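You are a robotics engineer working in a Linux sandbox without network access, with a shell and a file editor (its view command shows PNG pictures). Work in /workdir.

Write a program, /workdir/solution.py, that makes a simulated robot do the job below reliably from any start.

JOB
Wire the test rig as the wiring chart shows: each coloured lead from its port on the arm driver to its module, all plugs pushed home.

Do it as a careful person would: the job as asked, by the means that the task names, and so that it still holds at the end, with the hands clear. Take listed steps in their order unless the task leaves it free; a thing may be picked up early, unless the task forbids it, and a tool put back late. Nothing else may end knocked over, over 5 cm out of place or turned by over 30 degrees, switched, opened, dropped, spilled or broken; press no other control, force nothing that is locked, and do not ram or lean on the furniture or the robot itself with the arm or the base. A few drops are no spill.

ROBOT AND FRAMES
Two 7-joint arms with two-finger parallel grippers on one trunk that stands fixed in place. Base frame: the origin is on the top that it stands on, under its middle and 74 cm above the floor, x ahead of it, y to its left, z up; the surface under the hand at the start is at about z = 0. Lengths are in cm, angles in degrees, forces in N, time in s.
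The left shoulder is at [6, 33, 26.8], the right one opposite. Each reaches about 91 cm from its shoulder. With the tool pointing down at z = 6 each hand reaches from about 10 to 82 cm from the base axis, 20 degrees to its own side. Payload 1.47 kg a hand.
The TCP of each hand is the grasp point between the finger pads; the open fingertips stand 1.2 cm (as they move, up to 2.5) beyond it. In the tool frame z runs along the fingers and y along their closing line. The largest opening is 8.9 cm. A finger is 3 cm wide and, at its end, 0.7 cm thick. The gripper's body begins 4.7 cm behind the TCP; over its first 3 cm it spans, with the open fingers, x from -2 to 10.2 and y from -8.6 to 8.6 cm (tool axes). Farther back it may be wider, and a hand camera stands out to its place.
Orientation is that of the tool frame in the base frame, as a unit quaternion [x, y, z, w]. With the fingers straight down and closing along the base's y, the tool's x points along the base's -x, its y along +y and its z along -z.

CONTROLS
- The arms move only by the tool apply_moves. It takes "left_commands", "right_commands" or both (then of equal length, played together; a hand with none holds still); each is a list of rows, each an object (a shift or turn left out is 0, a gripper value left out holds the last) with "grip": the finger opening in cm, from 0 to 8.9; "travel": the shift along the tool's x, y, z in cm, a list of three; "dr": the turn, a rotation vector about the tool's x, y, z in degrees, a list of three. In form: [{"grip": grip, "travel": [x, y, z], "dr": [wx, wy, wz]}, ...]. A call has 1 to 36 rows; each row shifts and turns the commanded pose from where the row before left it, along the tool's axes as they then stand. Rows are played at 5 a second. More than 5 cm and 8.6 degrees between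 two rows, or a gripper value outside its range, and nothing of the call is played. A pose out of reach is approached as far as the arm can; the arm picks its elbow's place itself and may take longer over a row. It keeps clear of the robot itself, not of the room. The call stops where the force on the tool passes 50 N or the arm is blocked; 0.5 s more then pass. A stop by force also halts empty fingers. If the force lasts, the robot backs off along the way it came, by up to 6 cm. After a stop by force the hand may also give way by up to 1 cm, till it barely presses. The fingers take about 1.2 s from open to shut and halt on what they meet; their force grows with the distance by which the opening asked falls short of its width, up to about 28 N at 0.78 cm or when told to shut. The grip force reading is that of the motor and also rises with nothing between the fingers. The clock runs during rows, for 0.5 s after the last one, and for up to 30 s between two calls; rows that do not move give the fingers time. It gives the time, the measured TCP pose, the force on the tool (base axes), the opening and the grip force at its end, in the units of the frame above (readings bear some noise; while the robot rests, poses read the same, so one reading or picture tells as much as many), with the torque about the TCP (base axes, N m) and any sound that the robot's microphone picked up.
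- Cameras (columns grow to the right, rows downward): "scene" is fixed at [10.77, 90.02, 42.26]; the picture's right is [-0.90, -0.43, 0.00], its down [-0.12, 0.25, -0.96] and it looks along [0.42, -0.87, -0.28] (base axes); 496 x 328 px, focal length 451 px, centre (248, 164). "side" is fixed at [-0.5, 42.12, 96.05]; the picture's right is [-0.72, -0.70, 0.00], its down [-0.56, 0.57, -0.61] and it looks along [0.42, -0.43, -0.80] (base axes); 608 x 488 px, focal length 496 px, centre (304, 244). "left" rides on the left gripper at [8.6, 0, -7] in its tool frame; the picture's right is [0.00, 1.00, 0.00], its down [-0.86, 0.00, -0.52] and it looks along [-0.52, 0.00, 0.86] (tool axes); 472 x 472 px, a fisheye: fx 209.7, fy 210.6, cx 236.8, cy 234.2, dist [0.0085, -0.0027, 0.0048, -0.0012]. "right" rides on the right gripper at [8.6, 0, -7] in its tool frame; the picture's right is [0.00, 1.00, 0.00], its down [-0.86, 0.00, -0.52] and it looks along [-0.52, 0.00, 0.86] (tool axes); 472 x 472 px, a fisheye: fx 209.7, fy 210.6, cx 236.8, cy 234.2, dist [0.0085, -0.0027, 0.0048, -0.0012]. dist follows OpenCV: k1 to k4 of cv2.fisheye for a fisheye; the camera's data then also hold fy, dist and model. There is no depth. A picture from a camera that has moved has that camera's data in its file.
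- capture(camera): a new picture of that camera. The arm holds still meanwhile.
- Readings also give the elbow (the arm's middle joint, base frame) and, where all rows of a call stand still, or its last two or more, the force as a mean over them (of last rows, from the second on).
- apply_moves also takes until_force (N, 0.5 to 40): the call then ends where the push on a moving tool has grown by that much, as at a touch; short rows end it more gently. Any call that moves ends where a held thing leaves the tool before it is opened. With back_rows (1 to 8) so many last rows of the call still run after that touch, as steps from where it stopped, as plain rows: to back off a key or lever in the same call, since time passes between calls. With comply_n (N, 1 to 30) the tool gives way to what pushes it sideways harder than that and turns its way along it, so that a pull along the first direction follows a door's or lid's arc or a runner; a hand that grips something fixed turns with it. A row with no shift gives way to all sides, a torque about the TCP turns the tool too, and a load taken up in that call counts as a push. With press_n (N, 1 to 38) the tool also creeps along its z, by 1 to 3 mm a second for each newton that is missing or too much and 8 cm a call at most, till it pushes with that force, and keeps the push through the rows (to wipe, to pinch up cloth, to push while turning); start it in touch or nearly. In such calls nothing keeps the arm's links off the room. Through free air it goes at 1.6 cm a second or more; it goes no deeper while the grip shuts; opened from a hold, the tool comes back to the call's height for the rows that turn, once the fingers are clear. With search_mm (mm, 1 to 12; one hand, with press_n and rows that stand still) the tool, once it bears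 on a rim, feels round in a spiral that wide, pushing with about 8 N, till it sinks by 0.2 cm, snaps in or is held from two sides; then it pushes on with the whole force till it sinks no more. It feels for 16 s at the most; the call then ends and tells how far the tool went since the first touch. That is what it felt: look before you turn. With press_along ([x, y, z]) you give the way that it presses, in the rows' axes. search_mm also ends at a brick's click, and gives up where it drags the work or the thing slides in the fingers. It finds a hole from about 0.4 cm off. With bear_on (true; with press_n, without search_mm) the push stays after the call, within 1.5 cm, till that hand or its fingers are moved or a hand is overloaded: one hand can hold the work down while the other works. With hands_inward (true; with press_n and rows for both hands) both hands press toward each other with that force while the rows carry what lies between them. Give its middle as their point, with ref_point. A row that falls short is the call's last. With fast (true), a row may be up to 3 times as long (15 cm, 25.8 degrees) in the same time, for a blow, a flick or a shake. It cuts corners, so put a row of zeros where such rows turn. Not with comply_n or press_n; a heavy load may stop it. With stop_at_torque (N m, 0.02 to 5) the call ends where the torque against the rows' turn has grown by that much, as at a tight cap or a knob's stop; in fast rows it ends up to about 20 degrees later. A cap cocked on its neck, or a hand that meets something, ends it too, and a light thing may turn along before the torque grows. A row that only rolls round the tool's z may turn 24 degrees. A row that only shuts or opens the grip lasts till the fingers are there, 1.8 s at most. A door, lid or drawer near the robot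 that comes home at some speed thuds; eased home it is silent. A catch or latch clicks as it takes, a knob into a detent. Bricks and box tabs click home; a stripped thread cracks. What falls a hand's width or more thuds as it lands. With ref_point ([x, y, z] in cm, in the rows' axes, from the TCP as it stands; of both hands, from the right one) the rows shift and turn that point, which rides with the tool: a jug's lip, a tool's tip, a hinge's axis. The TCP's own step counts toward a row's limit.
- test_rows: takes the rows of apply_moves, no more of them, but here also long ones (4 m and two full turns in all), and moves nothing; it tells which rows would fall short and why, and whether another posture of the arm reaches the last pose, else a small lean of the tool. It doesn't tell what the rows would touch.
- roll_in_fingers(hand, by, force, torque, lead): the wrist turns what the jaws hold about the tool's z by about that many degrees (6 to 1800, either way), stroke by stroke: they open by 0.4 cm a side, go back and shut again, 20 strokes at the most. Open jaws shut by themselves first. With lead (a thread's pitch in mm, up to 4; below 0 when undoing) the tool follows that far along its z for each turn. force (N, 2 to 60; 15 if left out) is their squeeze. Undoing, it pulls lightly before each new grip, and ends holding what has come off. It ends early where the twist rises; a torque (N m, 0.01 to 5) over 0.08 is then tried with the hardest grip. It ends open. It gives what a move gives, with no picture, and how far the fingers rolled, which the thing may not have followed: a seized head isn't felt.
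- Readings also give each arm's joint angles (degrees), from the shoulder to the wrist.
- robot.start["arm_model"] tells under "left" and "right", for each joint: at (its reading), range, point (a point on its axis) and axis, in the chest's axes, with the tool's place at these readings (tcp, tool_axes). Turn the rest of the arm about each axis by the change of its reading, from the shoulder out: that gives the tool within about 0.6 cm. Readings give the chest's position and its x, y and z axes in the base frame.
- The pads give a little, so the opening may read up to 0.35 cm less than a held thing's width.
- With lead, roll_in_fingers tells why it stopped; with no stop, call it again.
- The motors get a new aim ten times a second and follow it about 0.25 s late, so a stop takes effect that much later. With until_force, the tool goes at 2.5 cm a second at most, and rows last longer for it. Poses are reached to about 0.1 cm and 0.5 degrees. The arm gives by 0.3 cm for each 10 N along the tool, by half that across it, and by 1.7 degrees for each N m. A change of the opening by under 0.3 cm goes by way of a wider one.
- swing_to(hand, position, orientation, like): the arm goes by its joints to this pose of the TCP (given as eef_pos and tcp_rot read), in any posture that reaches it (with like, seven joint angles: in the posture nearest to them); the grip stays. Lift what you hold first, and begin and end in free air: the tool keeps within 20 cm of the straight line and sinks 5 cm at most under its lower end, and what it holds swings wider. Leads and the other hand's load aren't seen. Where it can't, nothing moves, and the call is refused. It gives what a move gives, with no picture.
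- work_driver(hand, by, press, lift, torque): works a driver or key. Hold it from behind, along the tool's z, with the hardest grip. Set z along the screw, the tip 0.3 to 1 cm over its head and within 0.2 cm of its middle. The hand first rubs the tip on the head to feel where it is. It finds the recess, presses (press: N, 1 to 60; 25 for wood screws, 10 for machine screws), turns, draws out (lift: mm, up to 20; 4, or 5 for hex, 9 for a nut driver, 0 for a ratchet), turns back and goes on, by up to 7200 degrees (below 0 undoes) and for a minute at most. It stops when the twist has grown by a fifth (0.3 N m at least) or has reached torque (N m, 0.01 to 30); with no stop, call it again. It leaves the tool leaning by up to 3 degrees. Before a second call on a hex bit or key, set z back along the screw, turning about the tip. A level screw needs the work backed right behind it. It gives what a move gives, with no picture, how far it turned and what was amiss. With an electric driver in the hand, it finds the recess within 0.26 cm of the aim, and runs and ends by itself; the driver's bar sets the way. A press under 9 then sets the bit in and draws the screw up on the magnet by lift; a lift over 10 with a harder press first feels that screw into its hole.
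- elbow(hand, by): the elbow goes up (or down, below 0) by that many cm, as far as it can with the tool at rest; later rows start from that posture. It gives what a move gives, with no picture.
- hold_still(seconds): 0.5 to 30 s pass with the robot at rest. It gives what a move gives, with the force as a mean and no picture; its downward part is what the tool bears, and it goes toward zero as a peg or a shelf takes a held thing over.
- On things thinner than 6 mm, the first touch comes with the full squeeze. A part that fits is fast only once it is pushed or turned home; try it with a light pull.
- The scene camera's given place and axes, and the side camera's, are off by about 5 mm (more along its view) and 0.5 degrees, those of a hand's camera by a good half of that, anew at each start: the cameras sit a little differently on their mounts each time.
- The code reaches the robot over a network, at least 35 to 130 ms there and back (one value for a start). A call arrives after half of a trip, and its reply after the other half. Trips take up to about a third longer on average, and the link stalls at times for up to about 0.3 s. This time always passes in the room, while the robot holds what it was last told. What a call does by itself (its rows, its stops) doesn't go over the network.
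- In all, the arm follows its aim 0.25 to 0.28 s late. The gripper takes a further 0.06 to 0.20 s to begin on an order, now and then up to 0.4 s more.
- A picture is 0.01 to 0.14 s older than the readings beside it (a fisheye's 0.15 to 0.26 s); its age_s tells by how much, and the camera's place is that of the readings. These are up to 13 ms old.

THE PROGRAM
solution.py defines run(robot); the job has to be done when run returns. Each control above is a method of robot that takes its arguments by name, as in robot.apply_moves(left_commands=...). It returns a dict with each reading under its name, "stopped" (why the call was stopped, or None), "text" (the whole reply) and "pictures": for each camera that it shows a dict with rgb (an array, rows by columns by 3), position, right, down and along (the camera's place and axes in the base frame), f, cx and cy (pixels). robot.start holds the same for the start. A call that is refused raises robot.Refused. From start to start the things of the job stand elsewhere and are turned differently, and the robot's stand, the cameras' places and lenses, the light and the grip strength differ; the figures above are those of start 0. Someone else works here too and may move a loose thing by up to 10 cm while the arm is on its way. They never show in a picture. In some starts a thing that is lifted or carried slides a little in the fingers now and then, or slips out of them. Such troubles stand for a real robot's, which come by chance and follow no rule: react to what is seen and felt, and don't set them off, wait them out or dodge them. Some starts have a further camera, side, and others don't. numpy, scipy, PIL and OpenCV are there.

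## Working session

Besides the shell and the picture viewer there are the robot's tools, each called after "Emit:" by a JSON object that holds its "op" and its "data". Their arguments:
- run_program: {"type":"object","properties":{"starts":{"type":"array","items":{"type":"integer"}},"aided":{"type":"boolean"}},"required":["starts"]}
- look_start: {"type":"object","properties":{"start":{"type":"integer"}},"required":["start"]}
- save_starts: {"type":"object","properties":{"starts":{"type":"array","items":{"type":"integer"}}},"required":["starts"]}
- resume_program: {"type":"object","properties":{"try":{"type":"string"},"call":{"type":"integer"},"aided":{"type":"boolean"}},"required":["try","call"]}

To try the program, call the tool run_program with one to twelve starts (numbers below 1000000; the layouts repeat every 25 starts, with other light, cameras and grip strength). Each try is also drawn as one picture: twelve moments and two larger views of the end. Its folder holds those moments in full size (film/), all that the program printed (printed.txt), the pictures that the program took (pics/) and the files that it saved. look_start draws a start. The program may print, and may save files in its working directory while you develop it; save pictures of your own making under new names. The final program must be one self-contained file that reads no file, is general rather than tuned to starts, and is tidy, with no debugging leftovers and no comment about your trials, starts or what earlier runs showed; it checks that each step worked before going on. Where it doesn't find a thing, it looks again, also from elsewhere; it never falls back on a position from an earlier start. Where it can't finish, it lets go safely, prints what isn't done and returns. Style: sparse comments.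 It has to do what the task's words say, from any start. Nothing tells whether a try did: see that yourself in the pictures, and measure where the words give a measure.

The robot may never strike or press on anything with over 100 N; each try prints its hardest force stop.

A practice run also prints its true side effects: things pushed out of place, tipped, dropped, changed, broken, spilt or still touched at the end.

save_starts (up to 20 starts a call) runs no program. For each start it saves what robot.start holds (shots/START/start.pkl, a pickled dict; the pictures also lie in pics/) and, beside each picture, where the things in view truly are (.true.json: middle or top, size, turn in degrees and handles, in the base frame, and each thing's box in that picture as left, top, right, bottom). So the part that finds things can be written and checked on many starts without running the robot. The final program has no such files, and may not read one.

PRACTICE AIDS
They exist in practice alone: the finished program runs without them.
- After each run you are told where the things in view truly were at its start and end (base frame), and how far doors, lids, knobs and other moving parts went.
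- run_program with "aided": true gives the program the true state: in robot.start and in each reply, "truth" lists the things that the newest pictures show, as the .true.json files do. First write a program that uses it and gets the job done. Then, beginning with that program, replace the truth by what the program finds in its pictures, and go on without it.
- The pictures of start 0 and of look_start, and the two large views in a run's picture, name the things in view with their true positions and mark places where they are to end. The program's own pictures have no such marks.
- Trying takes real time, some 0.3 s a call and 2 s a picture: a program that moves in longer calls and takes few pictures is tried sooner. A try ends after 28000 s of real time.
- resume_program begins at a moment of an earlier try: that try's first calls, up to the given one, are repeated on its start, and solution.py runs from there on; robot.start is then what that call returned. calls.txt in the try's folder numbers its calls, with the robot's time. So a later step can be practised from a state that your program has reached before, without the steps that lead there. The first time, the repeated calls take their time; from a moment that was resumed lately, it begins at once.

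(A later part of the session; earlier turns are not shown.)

```bash
cd /workdir && cat src/c_plug.py src/d_bench.py src/e_hand.py
```

```text
def plug_parts():
    """Corner points of the plug's convex parts: body, strain relief, start of the wire."""
    r = 0.29
    rounds = [np.array(d) / np.linalg.norm(d) for d in itertools.product((0, 1), repeat=3) if any(d)]
    body = [c * ([BODY / 2 - r, HALF - r, HALF - r] + r * d) - [BODY / 2, 0, 0]
            for c in np.array(list(itertools.product((-1, 1), repeat=3))) for d in rounds]
    a = np.linspace(0, 2 * np.pi, 10, endpoint=False)

    def ring(x, radius):
        return np.c_[np.full(len(a), x), radius * np.cos(a), radius * np.sin(a)]
    return [np.array(body), np.r_[ring(-BODY, 0.49), ring(-TAIL, 0.26)], np.r_[ring(-TAIL, WIRE), ring(-TAIL - 0.8, WIRE)]]


PARTS = plug_parts()


def silhouette(view, eye, plug, pixels, parts=PARTS):
    """How far pixels lie outside the plug's outline, the outline's normal there and its point on the plug."""
    found = []
    for part in parts:
        uv = view.pixel(plug.out(part), eye)
        a = cv2.convexHull(uv.astype(np.float32), returnPoints=False)[:, 0]
        b = np.append(a[1:], a[0])
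        edge = uv[b] - uv[a]
        length = np.maximum(np.hypot(*edge.T), 1e-9)
        normal = edge[:, ::-1] * [1, -1] / length[:, None]
        beyond = pixels @ normal.T - (uv[a] * normal).sum(1)
        k = beyond.argmax(1)
        t = np.clip(((pixels - uv[a[k]]) * edge[k]).sum(1) / length[k] ** 2, 0, 1)[:, None]
        found.append(np.column_stack([beyond[np.arange(len(k)), k], normal[k], part[a[k]] * (1 - t) + part[b[k]] * t]))
    found = np.array(found)
    found = found[found[..., 0].argmin(0), np.arange(len(pixels))]
    return found[:, 0], found[:, 1:3], found[:, 3:]


def plug_window(view, colour, plug, margin, held):
    """Usable pixels on and around the plug, with their share of its colour."""
    uv = view.pixel(plug.out(np.concatenate(PARTS[:2])))
    lo, hi = np.clip([uv.min(0) - margin, uv.max(0) + margin + 1], 0, len(view.gray)).astype(int)
    pixels = grid(np.arange(lo[0], hi[0]), np.arange(lo[1], hi[1]), 0)[..., :2].reshape(-1, 2)
    u, v = pixels.astype(int).T
    usable = silhouette(view, view.pose(), plug, pixels, PARTS[:2])[0] < margin
    whole = usable.sum()
    usable &= sum(view.colours[c][v, u] for c in HUES if c != colour) < 0.3
    if not held:
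        usable &= view.clear[v, u] > 0
    if usable.sum() > max(30, 0.55 * whole):
        return view, view.pose(), pixels[usable], view.colours[colour][v, u][usable]


def fit_plug(views, colour, guess, spread, margins=(6, 3), held=False):
    """Fit the plug's silhouette, starting at guess.

    spread: how far x, y, z, yaw, pitch and roll may be expected to differ from it (0: fixed).
    Gives the pose and the overlap of model and picture (0 to 1) in each view that shows the plug.
    """
    scale = np.diag(spread)[np.array(spread) > 0]
    step = np.zeros(len(scale))

    def place(step):
        x = step @ scale
        return guess * flat(-BODY / 2, 0, 0) * Frame(x[:3], turn(*x[3:])) * flat(BODY / 2, 0, 0)

    def drawn(distance, soft):
        return 1 / (1 + np.exp(np.clip(4 * (distance + 0.18) / soft, -20, 20)))

    for margin in margins:
        windows = [w for v in views if (w := plug_window(v, colour, place(step), margin, held))]
        if not windows:
            return place(step), []
        soft = margin / 2.2
        for _ in range(10):
            plug, nudged = place(step), [place(step + d) for d in np.eye(len(step)) * 0.01]
            normal_matrix, pull = np.eye(len(step)) * 0.25, -0.25 * step
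            for view, eye, pixels, seen in windows:
                distance, normal, point = silhouette(view, eye, plug, pixels)
                model = drawn(distance, soft)
                uv = view.pixel(np.array([p.out(point) for p in [plug] + nudged]), eye)
                slope = ((uv[1:] - uv[0]) * normal).sum(-1) * (400 / soft * model * (1 - model))
                weighted = slope / np.hypot(1, (seen - model) / 0.3)
                normal_matrix += weighted @ slope.T
                pull += weighted @ (seen - model)
            change = np.clip(np.linalg.solve(normal_matrix, pull), -1, 1)
            step += change
            if abs(change).max() < 0.012 * margin:
                break
    plug = place(step)
    models = [(drawn(silhouette(view, eye, plug, pixels)[0], 1.), seen) for view, eye, pixels, seen in windows]
    return plug, [np.minimum(*m).sum() / max(np.maximum(*m).sum(), 1) for m in models]


class Plug:
    def __init__(self, pose, socket=None, quality=1.):
        self.pose, self.socket, self.quality = pose, socket, quality
        self.middle, self.tail = pose.out([[-BODY / 2, 0, 0], [-TAIL, 0, 0]])
        self.top = self.middle[2] + HALF + abs(pose.A[2, 0]) * BODY / 2

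    @cached_property
    def balls(self):
        """Centres and radii of balls that fill the plug."""
        body = [(-x, y, 0.5, 0.3) for x in (0.3, 1.1, 1.9, 2.7) for y in (-0.5, 0.5)]
        balls = np.array(body + [(0.65, 0, 0, 0.25), (-3.5, 0, 0, 0.4), (-3.9 if self.socket is None else -4.8, 0, 0, 0.3)])
        return np.c_[self.pose.out(balls[:, :3] * [1, 1, 0]) + np.outer(balls[:, 2], UP), balls[:, 3]]


def span(path):
    return np.linalg.norm(np.diff(path, axis=-2), axis=-1).sum(-1)


def distances(path):
    return np.r_[0, np.cumsum(np.linalg.norm(np.diff(path, axis=0), axis=1))]


def resample(path):
    along = distances(path)
    return np.column_stack([np.interp(np.linspace(0, along[-1], KNOTS), along, x) for x in path.T])


def crossings(a, b):
    """Indices of the segments of path a and of path b that cross as seen from above."""
    def straddles(p, q):
        d = np.diff(p, axis=0)
        side = np.outer(d[:, 0], q[:, 1]) - np.outer(d[:, 1], q[:, 0]) > (d[:, 0] * p[1:, 1] - d[:, 1] * p[1:, 0])[:, None]
        return side[:, 1:] != side[:, :-1]
    return np.nonzero(straddles(a, b) & straddles(b, a).T)


def seamless(view):
    """The view's colour shares in layers, without the grey seams where two colours blend."""
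    layers, square = np.dstack(list(view.colours.values())), np.ones((3, 3), np.uint8)
    near = cv2.dilate(layers, square, iterations=2) > 0.5
    seam = cv2.morphologyEx(layers.sum(2), cv2.MORPH_CLOSE, square) - layers.sum(2)
    return layers + near * (seam * (near.sum(2) > 1) / 2)[..., None]


class Bench:
    """The leads before the rig, carved out of several views.

    plugs[colour] holds the plugs found, wires[colour] points along the wire from the first of them on,
    and loops[colour] the points of any curl that this way cuts off.
    """
    RES, LOW, SHAPE = np.array([0.25, 0.25, 0.3]), np.array([-42, -44, 0.2]), (168, 353, 24)

    def __init__(self, views, seated):
        self.views, self.seated = views, seated
        cells = np.indices(self.SHAPE, np.int16).reshape(3, -1).T
        table = self.where(cells[::self.SHAPE[2]])
        least, count = np.ones(len(cells), np.float32), np.zeros(len(cells), np.int16)
        shares = np.zeros((len(cells), len(HUES)), np.float32)
        for view in views:
            blurred = cv2.GaussianBlur(seamless(view), (5, 5), 0.8)
            seen = view.sample(self.where(cells), np.where(view.clear[..., None], blurred, np.float32(99)))
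            total = seen @ np.ones(len(HUES), np.float32)
            cells, least, shares, count, seen, total = (a[total > 0.15] for a in (cells, least, shares, count, seen, total))
            shown = total < 1.5
            least, shares, count = np.minimum(least, total), shares + seen * shown[:, None], count + shown
        cells, least, shares, count = (a[count >= 2] for a in (cells, least, shares, count))
        self.plugs, self.wires, self.loops = {}, {}, {}
        for colour, share in zip(HUES, shares.T):
            own = (share > 0.33 * shares.sum(1)) & (share > 0.7)
            score = np.zeros(self.SHAPE, np.float32)
            score[tuple(cells.T)] = np.where(own, least * np.minimum(share / count + 0.3, 1), 0.02)
            self.plugs[colour] = self.find_plugs(colour, score > 0.25)
            top, spots = self.from_above(score)
            likely = sum(view.shows(table) & (view.sample(table, view.colours[colour]) < 0.2) for view in views) < 2
            wire = self.wires[colour] = self.trace(self.plugs[colour], top, spots, likely)
            spots = spots[(top > 0.35) & (wire is not None and span(wire) < LENGTH - 4)]
            known = [*([] if wire is None else wire), *(b[:3] for p in self.plugs[colour] for b in p.balls), UP]
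            self.loops[colour] = spots[cdist(spots[:, :2], np.array(known)[:, :2]).min(1) > 1.5]
        self.sort_crossings()

    @property
    def complete(self):
        return all(len(self.plugs[c]) == 2 for c in HUES)

    def where(self, cells):
        return self.LOW + cells * self.RES

    def find_plugs(self, colour, filled):
        cells = np.argwhere(filled)
        points = self.where(cells)
        found = []
        for s in range(len(SOCKETS)):
            home = Frame(socket_at(s))
            expected = self.seated.get(s) == colour
            if (abs(home.into(points) - [-BODY / 2, 0, 0]) < [BODY / 2, HALF, HALF]).all(1).sum() > (100 if expected else 200):
                pose, overlap = fit_plug(self.views, colour, home, (0.5, 0, 0, 0, 0, 0))
                if overlap and np.median(overlap) > (0.5 if expected else 0.72):
                    found.append(Plug(pose, s, np.median(overlap)))
        ball = np.linalg.norm((np.moveaxis(np.indices((5, 5, 3)), 0, -1) - [2, 2, 1]) * self.RES, axis=-1) < 0.62
        names = ndi.label(ndi.binary_erosion(filled, ball, mask=filled), np.ones((3, 3, 3)))[0][tuple(cells.T)]
        blobs = [points[names == n] for n in range(1, names.max(initial=0) + 1)]
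        for blob in sorted(blobs, key=lambda b: abs(np.log(len(b) / 200)) + (abs(b[0, 1]) > RIG_HALF + 3)):
            for _ in range(3):
                for plug in found:
                    blob = blob[~(abs(plug.pose.into(blob) - [-2, 0, 0]) < [2.8, 1.2, 1.6]).all(1)]
                if not 12 < len(blob) < 2000 or sum(p.quality > 0.85 or p.socket is not None for p in found) > 1:
                    break
                apart = np.linalg.norm(blob - blob.mean(0), axis=1)
                part = np.linalg.norm(blob - blob[apart.argmax()], axis=1) < (2.6 if apart.max() > 2.2 else 9)
                plug = self.fit_loose(colour, blob[part], points)
                if plug and all(np.linalg.norm(p.middle - plug.middle) > 1.4 for p in found):
                    found.append(plug)
                blob = blob[~part]
        return sorted(found, key=lambda p: (p.socket is None, -p.quality))[:2]

    def fit_loose(self, colour, core, points):
        middle = core.mean(0)
        wire = points[abs(np.linalg.norm(points - middle, axis=1) - 3.8) < 0.8] - middle
        if len(wire) < 5:
            return None
        along = np.linalg.svd((core - middle)[:, :2], full_matrices=False)[2][0]
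        yaw = np.degrees(np.arctan2(along[1], along[0])) + 180 * ((wire[:, :2] @ along).mean() > 0)
        best = Plug(Frame(), None, 0.)
        for by in (0, 180, 60, 300, 120, 240):
            guess = flat(*middle[:2], yaw + by, max(HALF, middle[2] - 0.3)) * flat(BODY / 2, 0, 0)
            pose, overlap = fit_plug(self.views, colour, guess, (0.5, 0.5, 0.2, 15, 4, 4))
            plug = Plug(pose, None, np.median(overlap) if len(overlap) > 1 else 0.)
            if plug.quality > best.quality and plug.middle[2] > 0.4:
                best = plug
            if best.quality > 0.86 or by == 180 and not 0.5 < best.quality < 0.8:
                break
        return best if best.quality > 0.72 else None

    def from_above(self, score):
        """Each column's best score, and its place at the height where its colour lies."""
        top, weight = score.max(2).ravel(), (score ** 4).reshape(-1, self.SHAPE[2]) + 1e-12
        level = weight @ np.arange(self.SHAPE[2]) / weight.sum(1)
        return top, self.where(np.c_[(*np.divmod(np.arange(top.size), self.SHAPE[1]), level)])

    def trace(self, plugs, top, spots, likely):
        """The cheapest way over the colour's cells from one plug's tail to the other's, or as far as it leads."""
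        index = np.arange(top.size).reshape(self.SHAPE[:2])
        toll = np.where(top > 0.1, 1 / (top + 0.1) ** 2, np.where(likely, 14, np.where(top > 0, 30, 200)))
        for plug in plugs:
            body = flat(*plug.middle[:2], plug.pose.yaw).into(spots)
            toll[(abs(body[:, :2]) < [2, 1.2]).all(1) & (spots[:, 2] < plug.middle[2] + 2)] = 200
        links = [(index[:-1], index[1:], 1), (index[:, :-1], index[:, 1:], 1),
                 (index[:-1, :-1], index[1:, 1:], 1.41), (index[:-1, 1:], index[1:, :-1], 1.41)]
        a, b, far = np.hstack([np.reshape(np.broadcast_arrays(*link), (3, -1)) for link in links])
        a, b = a.astype(int), b.astype(int)
        graph = csr_matrix(((toll[a] + toll[b]) * far / 2, (a, b)), (top.size, top.size))

        def way(first, last=None):
            cost, before = dijkstra(graph, False, first, True)
            if last is None:
                rest = np.flatnonzero(before >= 0)
                steps = dijkstra(csr_matrix((np.ones(len(rest)), (before[rest], rest)), graph.shape), True, first)
                last = np.argmax(8 * steps - cost)
            path = [last]
            while path[-1] != first:
                path.append(before[path[-1]])
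            return path[::-1]

        ends = [np.argmin(np.linalg.norm((spots - p.tail)[:, :2], axis=1)) for p in plugs]
        path = way(*ends) if ends else way(way(np.argmax(top * (abs(spots[:, 1]) < RIG_HALF)))[-1])
        if len(path) < 10:
            return None if len(plugs) < 2 else resample(np.array([p.tail for p in plugs]))
        points, sure = spots[path], top[path] > 0.3
        sure[[0, -1]] = True
        for k, plug in zip((0, -1), plugs):
            points[k] = plug.tail
        points[:, 2] = ndi.median_filter(np.interp(range(len(path)), np.flatnonzero(sure), points[sure, 2]), 7, mode='nearest')
        return resample(ndi.gaussian_filter1d(points, 1.5, axis=0, mode='nearest'))

    def sort_crossings(self):
        """Where two wires cross at about one height, the one whose colour shows there lies on top."""
        for pair in itertools.combinations([c for c in HUES if self.wires[c] is not None], 2):
            wires = [self.wires[c] for c in pair]
            for knots in zip(*crossings(*wires)):
                near = [w[max(k - 1, 0):k + 3] for w, k in zip(wires, knots)]
                if abs(near[0][:, 2].mean() - near[1][:, 2].mean()) < 0.7:
                    lines = [resample(n) for n in near]
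                    shown = [sum(v.sample(line, v.colours[c]).min() for v in self.views if v.shows(line).all())
                             for c, line in zip(pair, lines)]
                    upper, lower = near if shown[0] > shown[1] else near[::-1]
                    lower[:, 2] = max(WIRE, min(lower[:, 2].mean(), upper[:, 2].mean() - 2 * WIRE))
                    upper[:, 2] = np.maximum(upper[:, 2], lower[0, 2] + 2 * WIRE)


FLIP = np.diag([-1., 1., -1.])
TIPS = 2.47  # how far the nearly shut fingertips stand beyond the TCP
WIDE, OVER = 8.9, 12.  # the largest opening, and the height of the empty hand's way
ELBOW_UP, ELBOW_OUT = [30, -17, 0, 128, 0, 70, -148], [-20, 30, 70, 145, -35, 45, -160]


class Hand:
    """One arm. Its frame is the TCP's, but with z up the fingers and the camera behind; poses are given in ground."""

    def __init__(self, robot, name):
        self.robot, self.name = robot, name
        self.side = 1 if name == 'left' else -1
        self.shoulder = np.array([6, 33 * self.side, 26.8])
        self.ground, self.mount = Frame(), np.zeros(6)
        self.sounds = []
        self.read(robot.start)

    def read(self, reply):
        axes = Rot.from_quat(reply[self.name + '_tcp_rot']).as_matrix() @ FLIP
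        self.frame = self.ground.inv() * Frame(reply[self.name + '_eef_pos'], axes)
        self.width, self.joints = reply[self.name + '_width'], reply[self.name + '_joint angles']
        self.sounds += [line for line in reply['text'].splitlines() if line.startswith('heard')]
        self.force = np.array(reply[self.name + '_contact_force']) @ self.ground.A
        self.stopped = reply['stopped']

    def heard(self, sound):
        """How many such sounds there were since the last time of asking."""
        count = len(self.sounds)
        self.sounds = [line for line in self.sounds if sound not in line]
        return count - len(self.sounds)

    def wrist(self, frame):
        """The wrist's distance from the shoulder, and the yaw counted on from where the last joint's range begins."""
        wrist = (self.ground * frame).out([0, 0, 25]) - self.shoulder
        heading = np.degrees(np.arctan2(wrist[1], wrist[0])) - self.ground.yaw
        twist = wrap((frame.yaw - heading) * self.side - 135) + 135
        return np.linalg.norm(wrist), twist, heading + twist * self.side

    def reaches(self, frame):
        distance, twist, _ = self.wrist(frame)
        return (19.5 if twist > 4 else 25.5) < distance < 69.5 and -36 < twist < 300

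    def rows(self, frames, step):
        rows, frame = [], self.frame
        for goal in frames:
            last = np.array([*frame.o, frame.yaw, frame.pitch])
            change = np.array([*(goal.o - frame.o), wrap(goal.yaw - frame.yaw), goal.pitch - frame.pitch])
            n = int(np.ceil(max(np.linalg.norm(change[:3]) / step, np.hypot(*change[3:]) / 7, 1e-6)))
            for k in range(1, n + 1):
                to = posed(*(last + change * k / n))
                d = frame.inv() * to
                rows.append({'travel': (FLIP @ d.o).tolist(),
                             'dr': (FLIP @ Rot.from_matrix(d.A).as_rotvec(degrees=True)).tolist()})
                frame = to
        return rows

    def play(self, rows, **options):
        """An elbow that is swung aside near the shoulder is raised on the way, or the first joint would run to its end."""
        while rows:
            cramped = self.joints[1] < -10 and self.joints[2] < -45 and not options
            now, rows = (rows[:4], rows[4:]) if cramped else (rows[:24], rows[24:])
            self.read(self.robot.apply_moves(**{self.name + '_commands': now}, **options))
            if self.stopped:
                break
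            if cramped and rows:
                self.raise_elbow()

    def raise_elbow(self):
        self.read(self.robot.elbow(hand=self.name, by=20))

    def near(self, frame, within):
        turned = Rot.from_matrix(frame.A.T @ self.frame.A).magnitude()
        return np.linalg.norm(frame.o - self.frame.o) < within and np.degrees(turned) < 0.7 + 4 * within

    def move(self, *frames, step=4.5, grip=None, within=0.6, **options):
        """Go through the frames; tells whether the hand got to the last one."""
        rows = self.rows(frames, step)
        if grip is not None:
            rows[0]['grip'] = grip
        self.play(rows, **options)
        for _ in range(2):
            if not self.stopped and not self.near(frames[-1], within):
                if abs(self.joints[2]) > 45 and not self.near(frames[-1], 0.6):
                    self.raise_elbow()
                self.play(self.rows(frames[-1:], step), **options)
        return not self.stopped and self.near(frames[-1], max(within, 0.3))

    def at_height(self, z):
        return self.frame + max(z - self.frame.o[2], 0) * UP

    def travel(self, goal, height=0., **options):
        """Take the empty hand to goal by way of the given height, turning the way that the wrist allows."""
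        height = max(height, goal.o[2], self.frame.o[2])
        wound = self.side * (self.joints[6] + 160)
        yaw = (wound + wrap(self.frame.yaw - wound) + self.wrist(goal)[2]) / 2
        midway = posed(*(self.frame.o + goal.o)[:2] / 2, height, yaw, (self.frame.pitch + goal.pitch) / 2)
        return self.move(self.at_height(height), midway, goal + (height - goal.o[2]) * UP, goal, **options)

    def swing(self, goal, posture):
        """Go high above goal by the joints, into about that posture."""
        self.move(self.at_height(24))
        goal = self.ground * goal + (25 - goal.o[2]) * UP
        try:
            self.read(self.robot.swing_to(hand=self.name, position=goal.o.tolist(), like=posture,
                                          orientation=Rot.from_matrix(goal.A @ FLIP).as_quat().tolist()))
        except self.robot.Refused:
            self.raise_elbow()

    def straighten(self):
        """Regain the elbow-up posture, which the arm leaves where its last joint is at an end."""
        if abs(self.joints[2]) > 35:
            self.swing(self.ground.inv() * flat(38, 12 * self.side, 0), ELBOW_UP)

    def hover(self, goal, opening):
        """Travel to a place over the work; the elbow goes out where the last joint can't turn far enough."""
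        if self.wrist(goal)[1] < 4:
            self.swing(goal, ELBOW_OUT)
        return self.travel(goal, OVER, grip=opening)

    def grip(self, opening):
        self.play([{'grip': opening}])

    def look(self):
        self.read(self.robot.hold_still(seconds=0.5))
        return View(self.robot.capture(camera=self.name)['pictures'][self.name], self.mount, self.width, self.ground)
```

```bash
cd /workdir && cat src/f_grasp.py src/g_plan.py
```

```text
JAWS, PINCH = 2.4, 1.5  # openings to go round a plug, and round a wire or a pin
TRUNK = 8.  # the room kept round the middle of the robot


def finger_thickness(h):
    return np.interp(h, [-TIPS, 1.2, 1.7, 3, 3.8, 4.3, 4.5], [0.75, 0.9, 1.3, 2.6, 4, 4.9, 5.7])


def gripper_outline():
    h = np.arange(-TIPS, 9, 0.4)
    x, y = np.interp(h, [1.2, 1.7, 3, 4.2, 4.3], [1.5, 1.3, 0.9, 0.7, 2]), finger_thickness(h) + 1.4
    camera = list(itertools.product((-7, -11.5), (-3, 3), (4.7,)))
    return np.concatenate([np.c_[i * x, j * y, h] for i in (1, -1) for j in (1, -1)] + [camera])


OUTLINE = gripper_outline()


def rig_gap(points):
    """Least distance of the points from the rig: its base plate, its boxes and what stands on the modules."""
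    x, y, z = points[:, 0], abs(points[:, 1]), points[:, 2]
    solids = [np.maximum(-0.3 - x, z - 1.2), np.maximum(-x, z - BOX_TOP), np.max([1 - x, z - 12.5, 11.5 - y], 0)]
    return np.maximum(np.min(solids, 0), y - RIG_HALF - 1).min()


def finger_gap(frame, opening, balls):
    """Least distance of the balls from the room that the fingers sweep as they come down and shut."""
    x, y, h = frame.into(balls[:, :3]).T
    return (np.max([abs(x) - 1.5, abs(y) - opening / 2 - finger_thickness(h), -TIPS - h], 0) - balls[:, 3]).min(initial=9)


def feasible(hand, frame):
    outline = frame.out(OUTLINE)
    return hand.reaches(frame) and rig_gap(outline) > 0.2 and np.hypot(*hand.ground.out(outline)[:, :2].T).min() > TRUNK


def way_in(hand, frame, opening, top, balls):
    """The frames for the fingers to pass on their way down to frame; None if there is no room.

    Where wires cover the place, the fingers come down beside it, shut, and brush them off just above top.
    """
    plugs = balls[balls[:, 3] > WIRE]
    if not feasible(hand, frame) or finger_gap(frame, opening, plugs) < 0:
        return None
    if finger_gap(frame, opening, balls) > 0.05:
        return []
    above, ahead = frame + (top + 0.12 - frame.out(OUTLINE)[:, 2].min()) * UP, turn(frame.yaw)
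    starts = [(np.hypot(x, y) + 0.3 * x, above + ahead @ [x, y, 0]) for x in range(-4, 5) for y in np.arange(-4, 4.5, 0.5)]
    starts = [(cost - 6 * min(gap, 0.7), start) for cost, start in starts if (gap := finger_gap(start, 0, balls)) > 0.25]
    for _, start in sorted(starts, key=lambda option: option[0]):
        if feasible(hand, start) and finger_gap(start + (above.o - start.o) / 2, 0, plugs) > 0.2:
            return [start, above]
    return None


# How far behind the plug's front the fingers take it, their lean to its tail, their tips' height over its axis,
# and whether the hand faces backwards.
GRASPS = [(1.95, 0, -0.3, 0), (2.4, 0, -0.3, 0), (2.4, 15, -0.22, 0), (2.9, 0, -0.3, 0), (2.9, 15, -0.22, 0),
          (1.95, 0, 0.05, 0), (2.4, 15, 0.15, 0), (1.95, 25, 0.03, 1), (1.7, -15, -0.22, 0), (1.95, 0, -0.3, 1)]
# These only serve to take a plug elsewhere; for its pin, the fingers come down ahead of it.
PIN_GRASPS = [(-2.3, 0, -0.5, 0), (-2.3, 0, -0.5, 1), (-2.3, -15, -0.3, 0)]
FRONT_GRASPS = [(0.5, 0, -0.3, 0), (-0.6, 0, -0.3, 0), (-0.6, 0, -0.3, 1)] + PIN_GRASPS


def grasp_frame(plug, grasp):
    back, lean, rise, backwards = grasp
    return posed(*plug.out([-back, 0, 0]) + rise * UP, plug.yaw, lean) * posed(0, 0, TIPS, 180 * backwards)


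def opening_for(grasp):
    return PINCH if grasp in PIN_GRASPS else JAWS


def ways_in(hand, plug, grasps, balls):
    """Those grasps that have room at the plug, each with its way in."""
    ways = {g: way_in(hand, grasp_frame(plug.pose, g), opening_for(g), plug.top, balls) for g in grasps if plug.quality}
    return {g: way for g, way in ways.items() if way is not None}


def awkwardness(hand, plug):
    """The cost, in moves, of the trouble that the rig and the arm's reach give in taking this plug."""
    for n, cost in ((0, 0), (4, 0.3), (7, 1), (8, 1)):
        if plug.quality and feasible(hand, grasp_frame(plug.pose, GRASPS[n])):
            return cost + max(abs(plug.pose.yaw) - 40, 0) / 60
    return TUG


BRUSH, TUG = 2.2, 4.5  # the cost, in moves, of having to brush wires off a plug, and to get it free in another way
SPOTS = [(x, side * y) for x in (-5, -9, -15, -19.5) for y in (2.5, 7, 11, 15.5, 20, 24.5, 29) for side in (1, -1)]
BEZIER = np.array([[comb(5, k) * t ** k * (1 - t) ** (5 - k) for k in range(6)] for t in np.linspace(0, 1, 30)])
ALONG = np.linspace(0, LENGTH, KNOTS)


def unit(v):
    return v / (np.linalg.norm(v) + 1e-9)


def drape(a, b):
    """The likely course of the wire between two plugs."""
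    back_a, back_b = -a.pose.A[:, 0], -b.pose.A[:, 0]
    middle, across = (a.tail + b.tail) / 2, 8 * unit(b.tail - a.tail)
    taut = BEZIER @ [a.tail, a.tail + 5 * back_a, middle - across, middle + across, b.tail + 5 * back_b, b.tail]
    bulge = np.outer(BEZIER[:, 2] + BEZIER[:, 3], unit(back_a + back_b))
    depths = np.arange(0, 32, 4.)
    wire = resample(taut + bulge * np.interp(LENGTH, span(taut + depths[:, None, None] * bulge), depths))
    falls = [p.tail[2] - (0.1 if p.socket is None else 0.21) * s for p, s in ((a, ALONG), (b, ALONG[::-1]))]
    wire[:, 2] = np.maximum(np.max(falls, 0), WIRE)
    return wire


@lru_cache(None)
def placed(x, y=None, yaw=0):
    """A foreseen plug: in the socket x, or lying at x, y."""
    return Plug(Frame(socket_at(x)), x) if y is None else Plug(flat(x, y, yaw, HALF))


def relaxed(plug, other):
    """A loose plug turns till its wire leaves it about as a free bow would."""
    if plug.socket is not None:
        return plug
    chord, yaw = other.tail - plug.tail, plug.pose.yaw
    bow = np.interp(np.linalg.norm(chord), [7, 17, 25, 31, LENGTH], [95, 83, 60, 42, 0])
    off = min((wrap(np.degrees(np.arctan2(chord[1], chord[0])) + 180 + s * bow - yaw) for s in (1, -1)), key=abs)
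    if abs(off) < 15 or not plug.quality:
        return plug
    return placed(*plug.pose.o[:2], 10 * round((yaw + off - np.copysign(10, off)) / 10))


class Lead:
    """Two plugs and the wire from the first to the second, as seen or (with no wire given) as foreseen."""

    def __init__(self, plugs, wire=None, loop=np.empty((0, 3))):
        self.plugs, self.seen, self.loop = plugs, wire is not None, loop
        self.wire = wire if self.seen else drape(*plugs)
        self.loose = any(p.socket is None for p in plugs)

    @cached_property
    def balls(self):
        x, y, z = np.r_[self.wire, self.loop].T
        return np.r_[np.c_[x, y, np.where(z < 0.5, WIRE, z), np.full(len(z), WIRE)], self.plugs[0].balls, self.plugs[1].balls]

    def beyond(self, end, length=5.):
        """The lead's balls without one plug and the given length of its wire."""
        along = np.linspace(0, span(self.wire), KNOTS)[::1 - 2 * end]
        return np.r_[self.balls[:KNOTS + len(self.loop)][np.r_[along, [LENGTH] * len(self.loop)] > length], self.plugs[1 - end].balls]

    def flips(self, end, y):
        """Whether this plug passes its partner on the way to y."""
        return (y - self.plugs[1 - end].pose.o[1]) * (self.plugs[end].pose.o[1] - self.plugs[1 - end].pose.o[1]) < 0

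    def after(self, end, goal):
        """The lead with one plug taken to a socket or a spot, and the cost of the strain that puts on it."""
        old, other = self.plugs[end], self.plugs[1 - end]
        new = placed(*goal) if isinstance(goal, tuple) else placed(goal)
        chord = (new.pose.o - other.pose.o) * [1, 1, 0]
        apart = np.linalg.norm(chord)
        if other.socket is None:
            strain = max(apart - 29, 0) * 0.25
            if apart > 33:
                other = placed(*(other.pose.o + unit(chord) * (apart - 33))[:2].round(), round(other.pose.yaw, -1))
        else:
            strain = max(apart - 28, 0) * 0.4 + max(apart - 32, 0) * 3
        strain += max(6 - abs(chord[1]), 0) * 0.4
        if self.flips(end, new.pose.o[1]):
            strain += 4 if None in (new.socket, other.socket) else 2.5
        if new.socket is None:
            strain += 0.3 + max(5 - np.linalg.norm(new.pose.o - old.pose.o), 0)
        for _ in range(2):
            new, other = relaxed(new, other), relaxed(other, new)
        return foreseen((other, new) if end else (new, other)), strain


foreseen = lru_cache(20000)(Lead)


def obstacles(leads, colour, end, length=5.):
    return np.concatenate([lead.beyond(end, length) if c == colour else lead.balls for c, lead in leads.items()])


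def crowding(plug, balls, sure=False):
    """How surely (0 to 1) the balls are in the fingers' way at this plug: those of plugs, the raised ones, and all."""
    p = plug.pose.into(balls[:, :3])
    gaps = np.maximum(abs(p[:, 0] + 1.8) - 1.7, abs(p[:, 1]) - 2.05) - balls[:, 3]
    solid, raised = gaps[balls[:, 3] > WIRE].min(), gaps[balls[:, 2] > 0.55].min(initial=9)
    gaps = np.array([solid, raised, raised]) * 5 if sure else np.array([2 * solid, raised - 0.2, gaps.min() + 0.3]) * 0.8
    return 0.5 - 0.5 * np.tanh(gaps)


TAKING, TAKING_BURIED, LAYING = np.array([[TUG - BRUSH, BRUSH, 0], [TUG - BRUSH, 0, BRUSH], [3, 3, 0.5]])


class Planner:
    """Orders the moves so that no plug gets buried under a wire or is lifted from beneath one.

    A move is (colour, end, goal), the goal being a socket or a spot to lay the plug down for the time being.
    """

    def __init__(self, hand, leads, wiring, home, tries):
        self.leads, self.wiring, self.home, self.tries = leads, wiring, home, tries
        self.rng = np.random.default_rng(0)
        self.awkward = lru_cache(None)(lambda plug: awkwardness(hand, plug))
        plugs = {(c, e): plug for c, lead in leads.items() for e, plug in enumerate(lead.plugs)}
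        self.neighbours = {a: [b for b in plugs if b != a and crowding(plugs[a], plugs[b].balls, True)[0] > 0.5] for a in plugs}
        self.freeing = {a: 3 if ways_in(hand, plugs[a], FRONT_GRASPS, obstacles(leads, *a)) else 8 for a in plugs if self.neighbours[a]}
        for name in ('alone', 'crowded', 'crossed', 'played'):
            setattr(self, name, lru_cache(50000)(getattr(self, name)))

    def alone(self, lead, end, goal):
        """A move as if no other lead were there: its outcome, effort, trouble in grasping, and how it drags on a wire above."""
        moved, strain = lead.after(end, goal)
        way = abs(moved.plugs[end].middle[1] - lead.plugs[end].middle[1])
        trouble = self.awkward(lead.plugs[end]) + crowding(lead.plugs[end], lead.beyond(end), lead.seen) @ TAKING
        drag = (1 + way / 10) * (3 if lead.flips(end, moved.plugs[end].pose.o[1]) else 1)
        return moved, 1 + strain + way / 200, trouble, 10 if isinstance(goal, tuple) else min(drag, 10)

    @staticmethod
    def crowded(lead, end, other):
        return (np.array([TAKING, TAKING_BURIED, LAYING]) @ crowding(lead.plugs[end], other.balls, lead.seen and other.seen)).tolist()

    @staticmethod
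    def crossed(lead, other):
        return [(int(i), int(j), bool(lead.wire[i, 2] < other.wire[j, 2])) for i, j in zip(*crossings(lead.wire, other.wire))]

    def hooks(self, lead, end, stamps, other, others_stamps):
        """How badly another wire lies over this one; the part near a plug that was moved later lies on top."""
        def layer(stamps, knot):
            return max(stamps[0] * (knot < 42), stamps[1] * (knot > 18))
        return sum(1 - 0.8 * abs(end - i / KNOTS) for i, j, lower in self.crossed(lead, other)
                   if (layer(stamps, i), not lower) < (layer(others_stamps, j), True))

    def played(self, plan):
        """The cost of these moves, the leads after them, and for each plug the number of its last move."""
        if not plan:
            return 0., self.leads, {c: (0, 0) for c in self.leads}
        total, leads, stamps = self.played(plan[:-1])
        (colour, end, goal), n = plan[-1], len(plan)
        lead, own = leads[colour], stamps[colour]
        moved, effort, trouble, drag = self.alone(lead, end, goal)
        total += effort + self.tries[colour, end] * (0.7 ** n + isinstance(goal, tuple))
        for c, other in leads.items():
            if c != colour:
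                trouble += self.crowded(lead, end, other)[max(stamps[c]) > own[end]]
                if hooked := self.hooks(lead, end, own, other, stamps[c]):
                    detour = sum(dist(moved.plugs[end].tail, p.tail) for p in other.plugs)
                    total += drag * hooked * (2 if other.loose else min(0.4 + 0.1 * max(detour - 32, 0), 1.5))
                if isinstance(goal, tuple):
                    total += self.crowded(moved, end, other)[2]
        jammed = not own[end] and any(not stamps[c][e] for c, e in self.neighbours[colour, end])
        total += self.freeing[colour, end] if jammed else min(trouble, TUG + 0.2 * trouble)
        return total, {**leads, colour: moved}, {**stamps, colour: (own[0], n) if end else (n, own[1])}

    def cost(self, plan):
        return self.played(tuple(plan))[0]

    def mended(self, plan):
        """The plan with one last move into a fitting socket for each plug that isn't home, and none after it."""
        goals = {}
        for colour, lead in self.leads.items():
            def agreement(sockets):
                return sum(2 * (lead.plugs[e].socket == s) + ((colour, e, s) in plan) for e, s in enumerate(sockets))
            for end, socket in enumerate(max(itertools.permutations(self.wiring[colour]), key=agreement)):
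                if not (lead.plugs[end].socket == socket and socket in self.home):
                    goals[colour, end] = socket
        moves = []
        for colour, end, goal in plan:
            if (colour, end) in goals:
                moves.append((colour, end, goal if isinstance(goal, tuple) else goals.pop((colour, end))))
        return moves + [(*plug, socket) for plug, socket in goals.items()]

    def varied(self, plan):
        plan, pick = list(plan), self.rng.integers
        n, kind = pick(len(plan)), pick(10)
        colour, end, goal = plan[n]
        spot = colour, end, SPOTS[pick(len(SPOTS))]
        if kind < 3:
            plan.insert(pick(len(plan)), plan.pop(n))
        elif kind < 5:
            rest = [m for m in plan if m[0] != colour]
            n = pick(len(rest) + 1)
            plan = rest[:n] + [m for m in plan if m[0] == colour] + rest[n:]
        elif kind < 6:
            plan = [(c, e, sum(self.wiring[c]) - g if c == colour and not isinstance(g, tuple) else g) for c, e, g in plan]
        elif isinstance(goal, tuple):
            plan[n:n + 1] = [spot] if kind < 9 else []
        elif kind < 8:
            plan.insert(pick(n + 1), spot)
        return self.mended(plan)

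    def improve(self, plan, rounds):
        """Simulated annealing, starting from the plan so far."""
        best = plan = self.mended(plan)
        least = cost = self.cost(plan)
        for heat in np.tile(np.geomspace(2, 0.3, 150 * len(plan) ** 2), rounds):
            trial = self.varied(plan)
            if (new := self.cost(trial)) < cost + heat * self.rng.exponential():
                plan, cost = trial, new
                if cost < least - 0.05:
                    best, least = plan, cost
        return best
```

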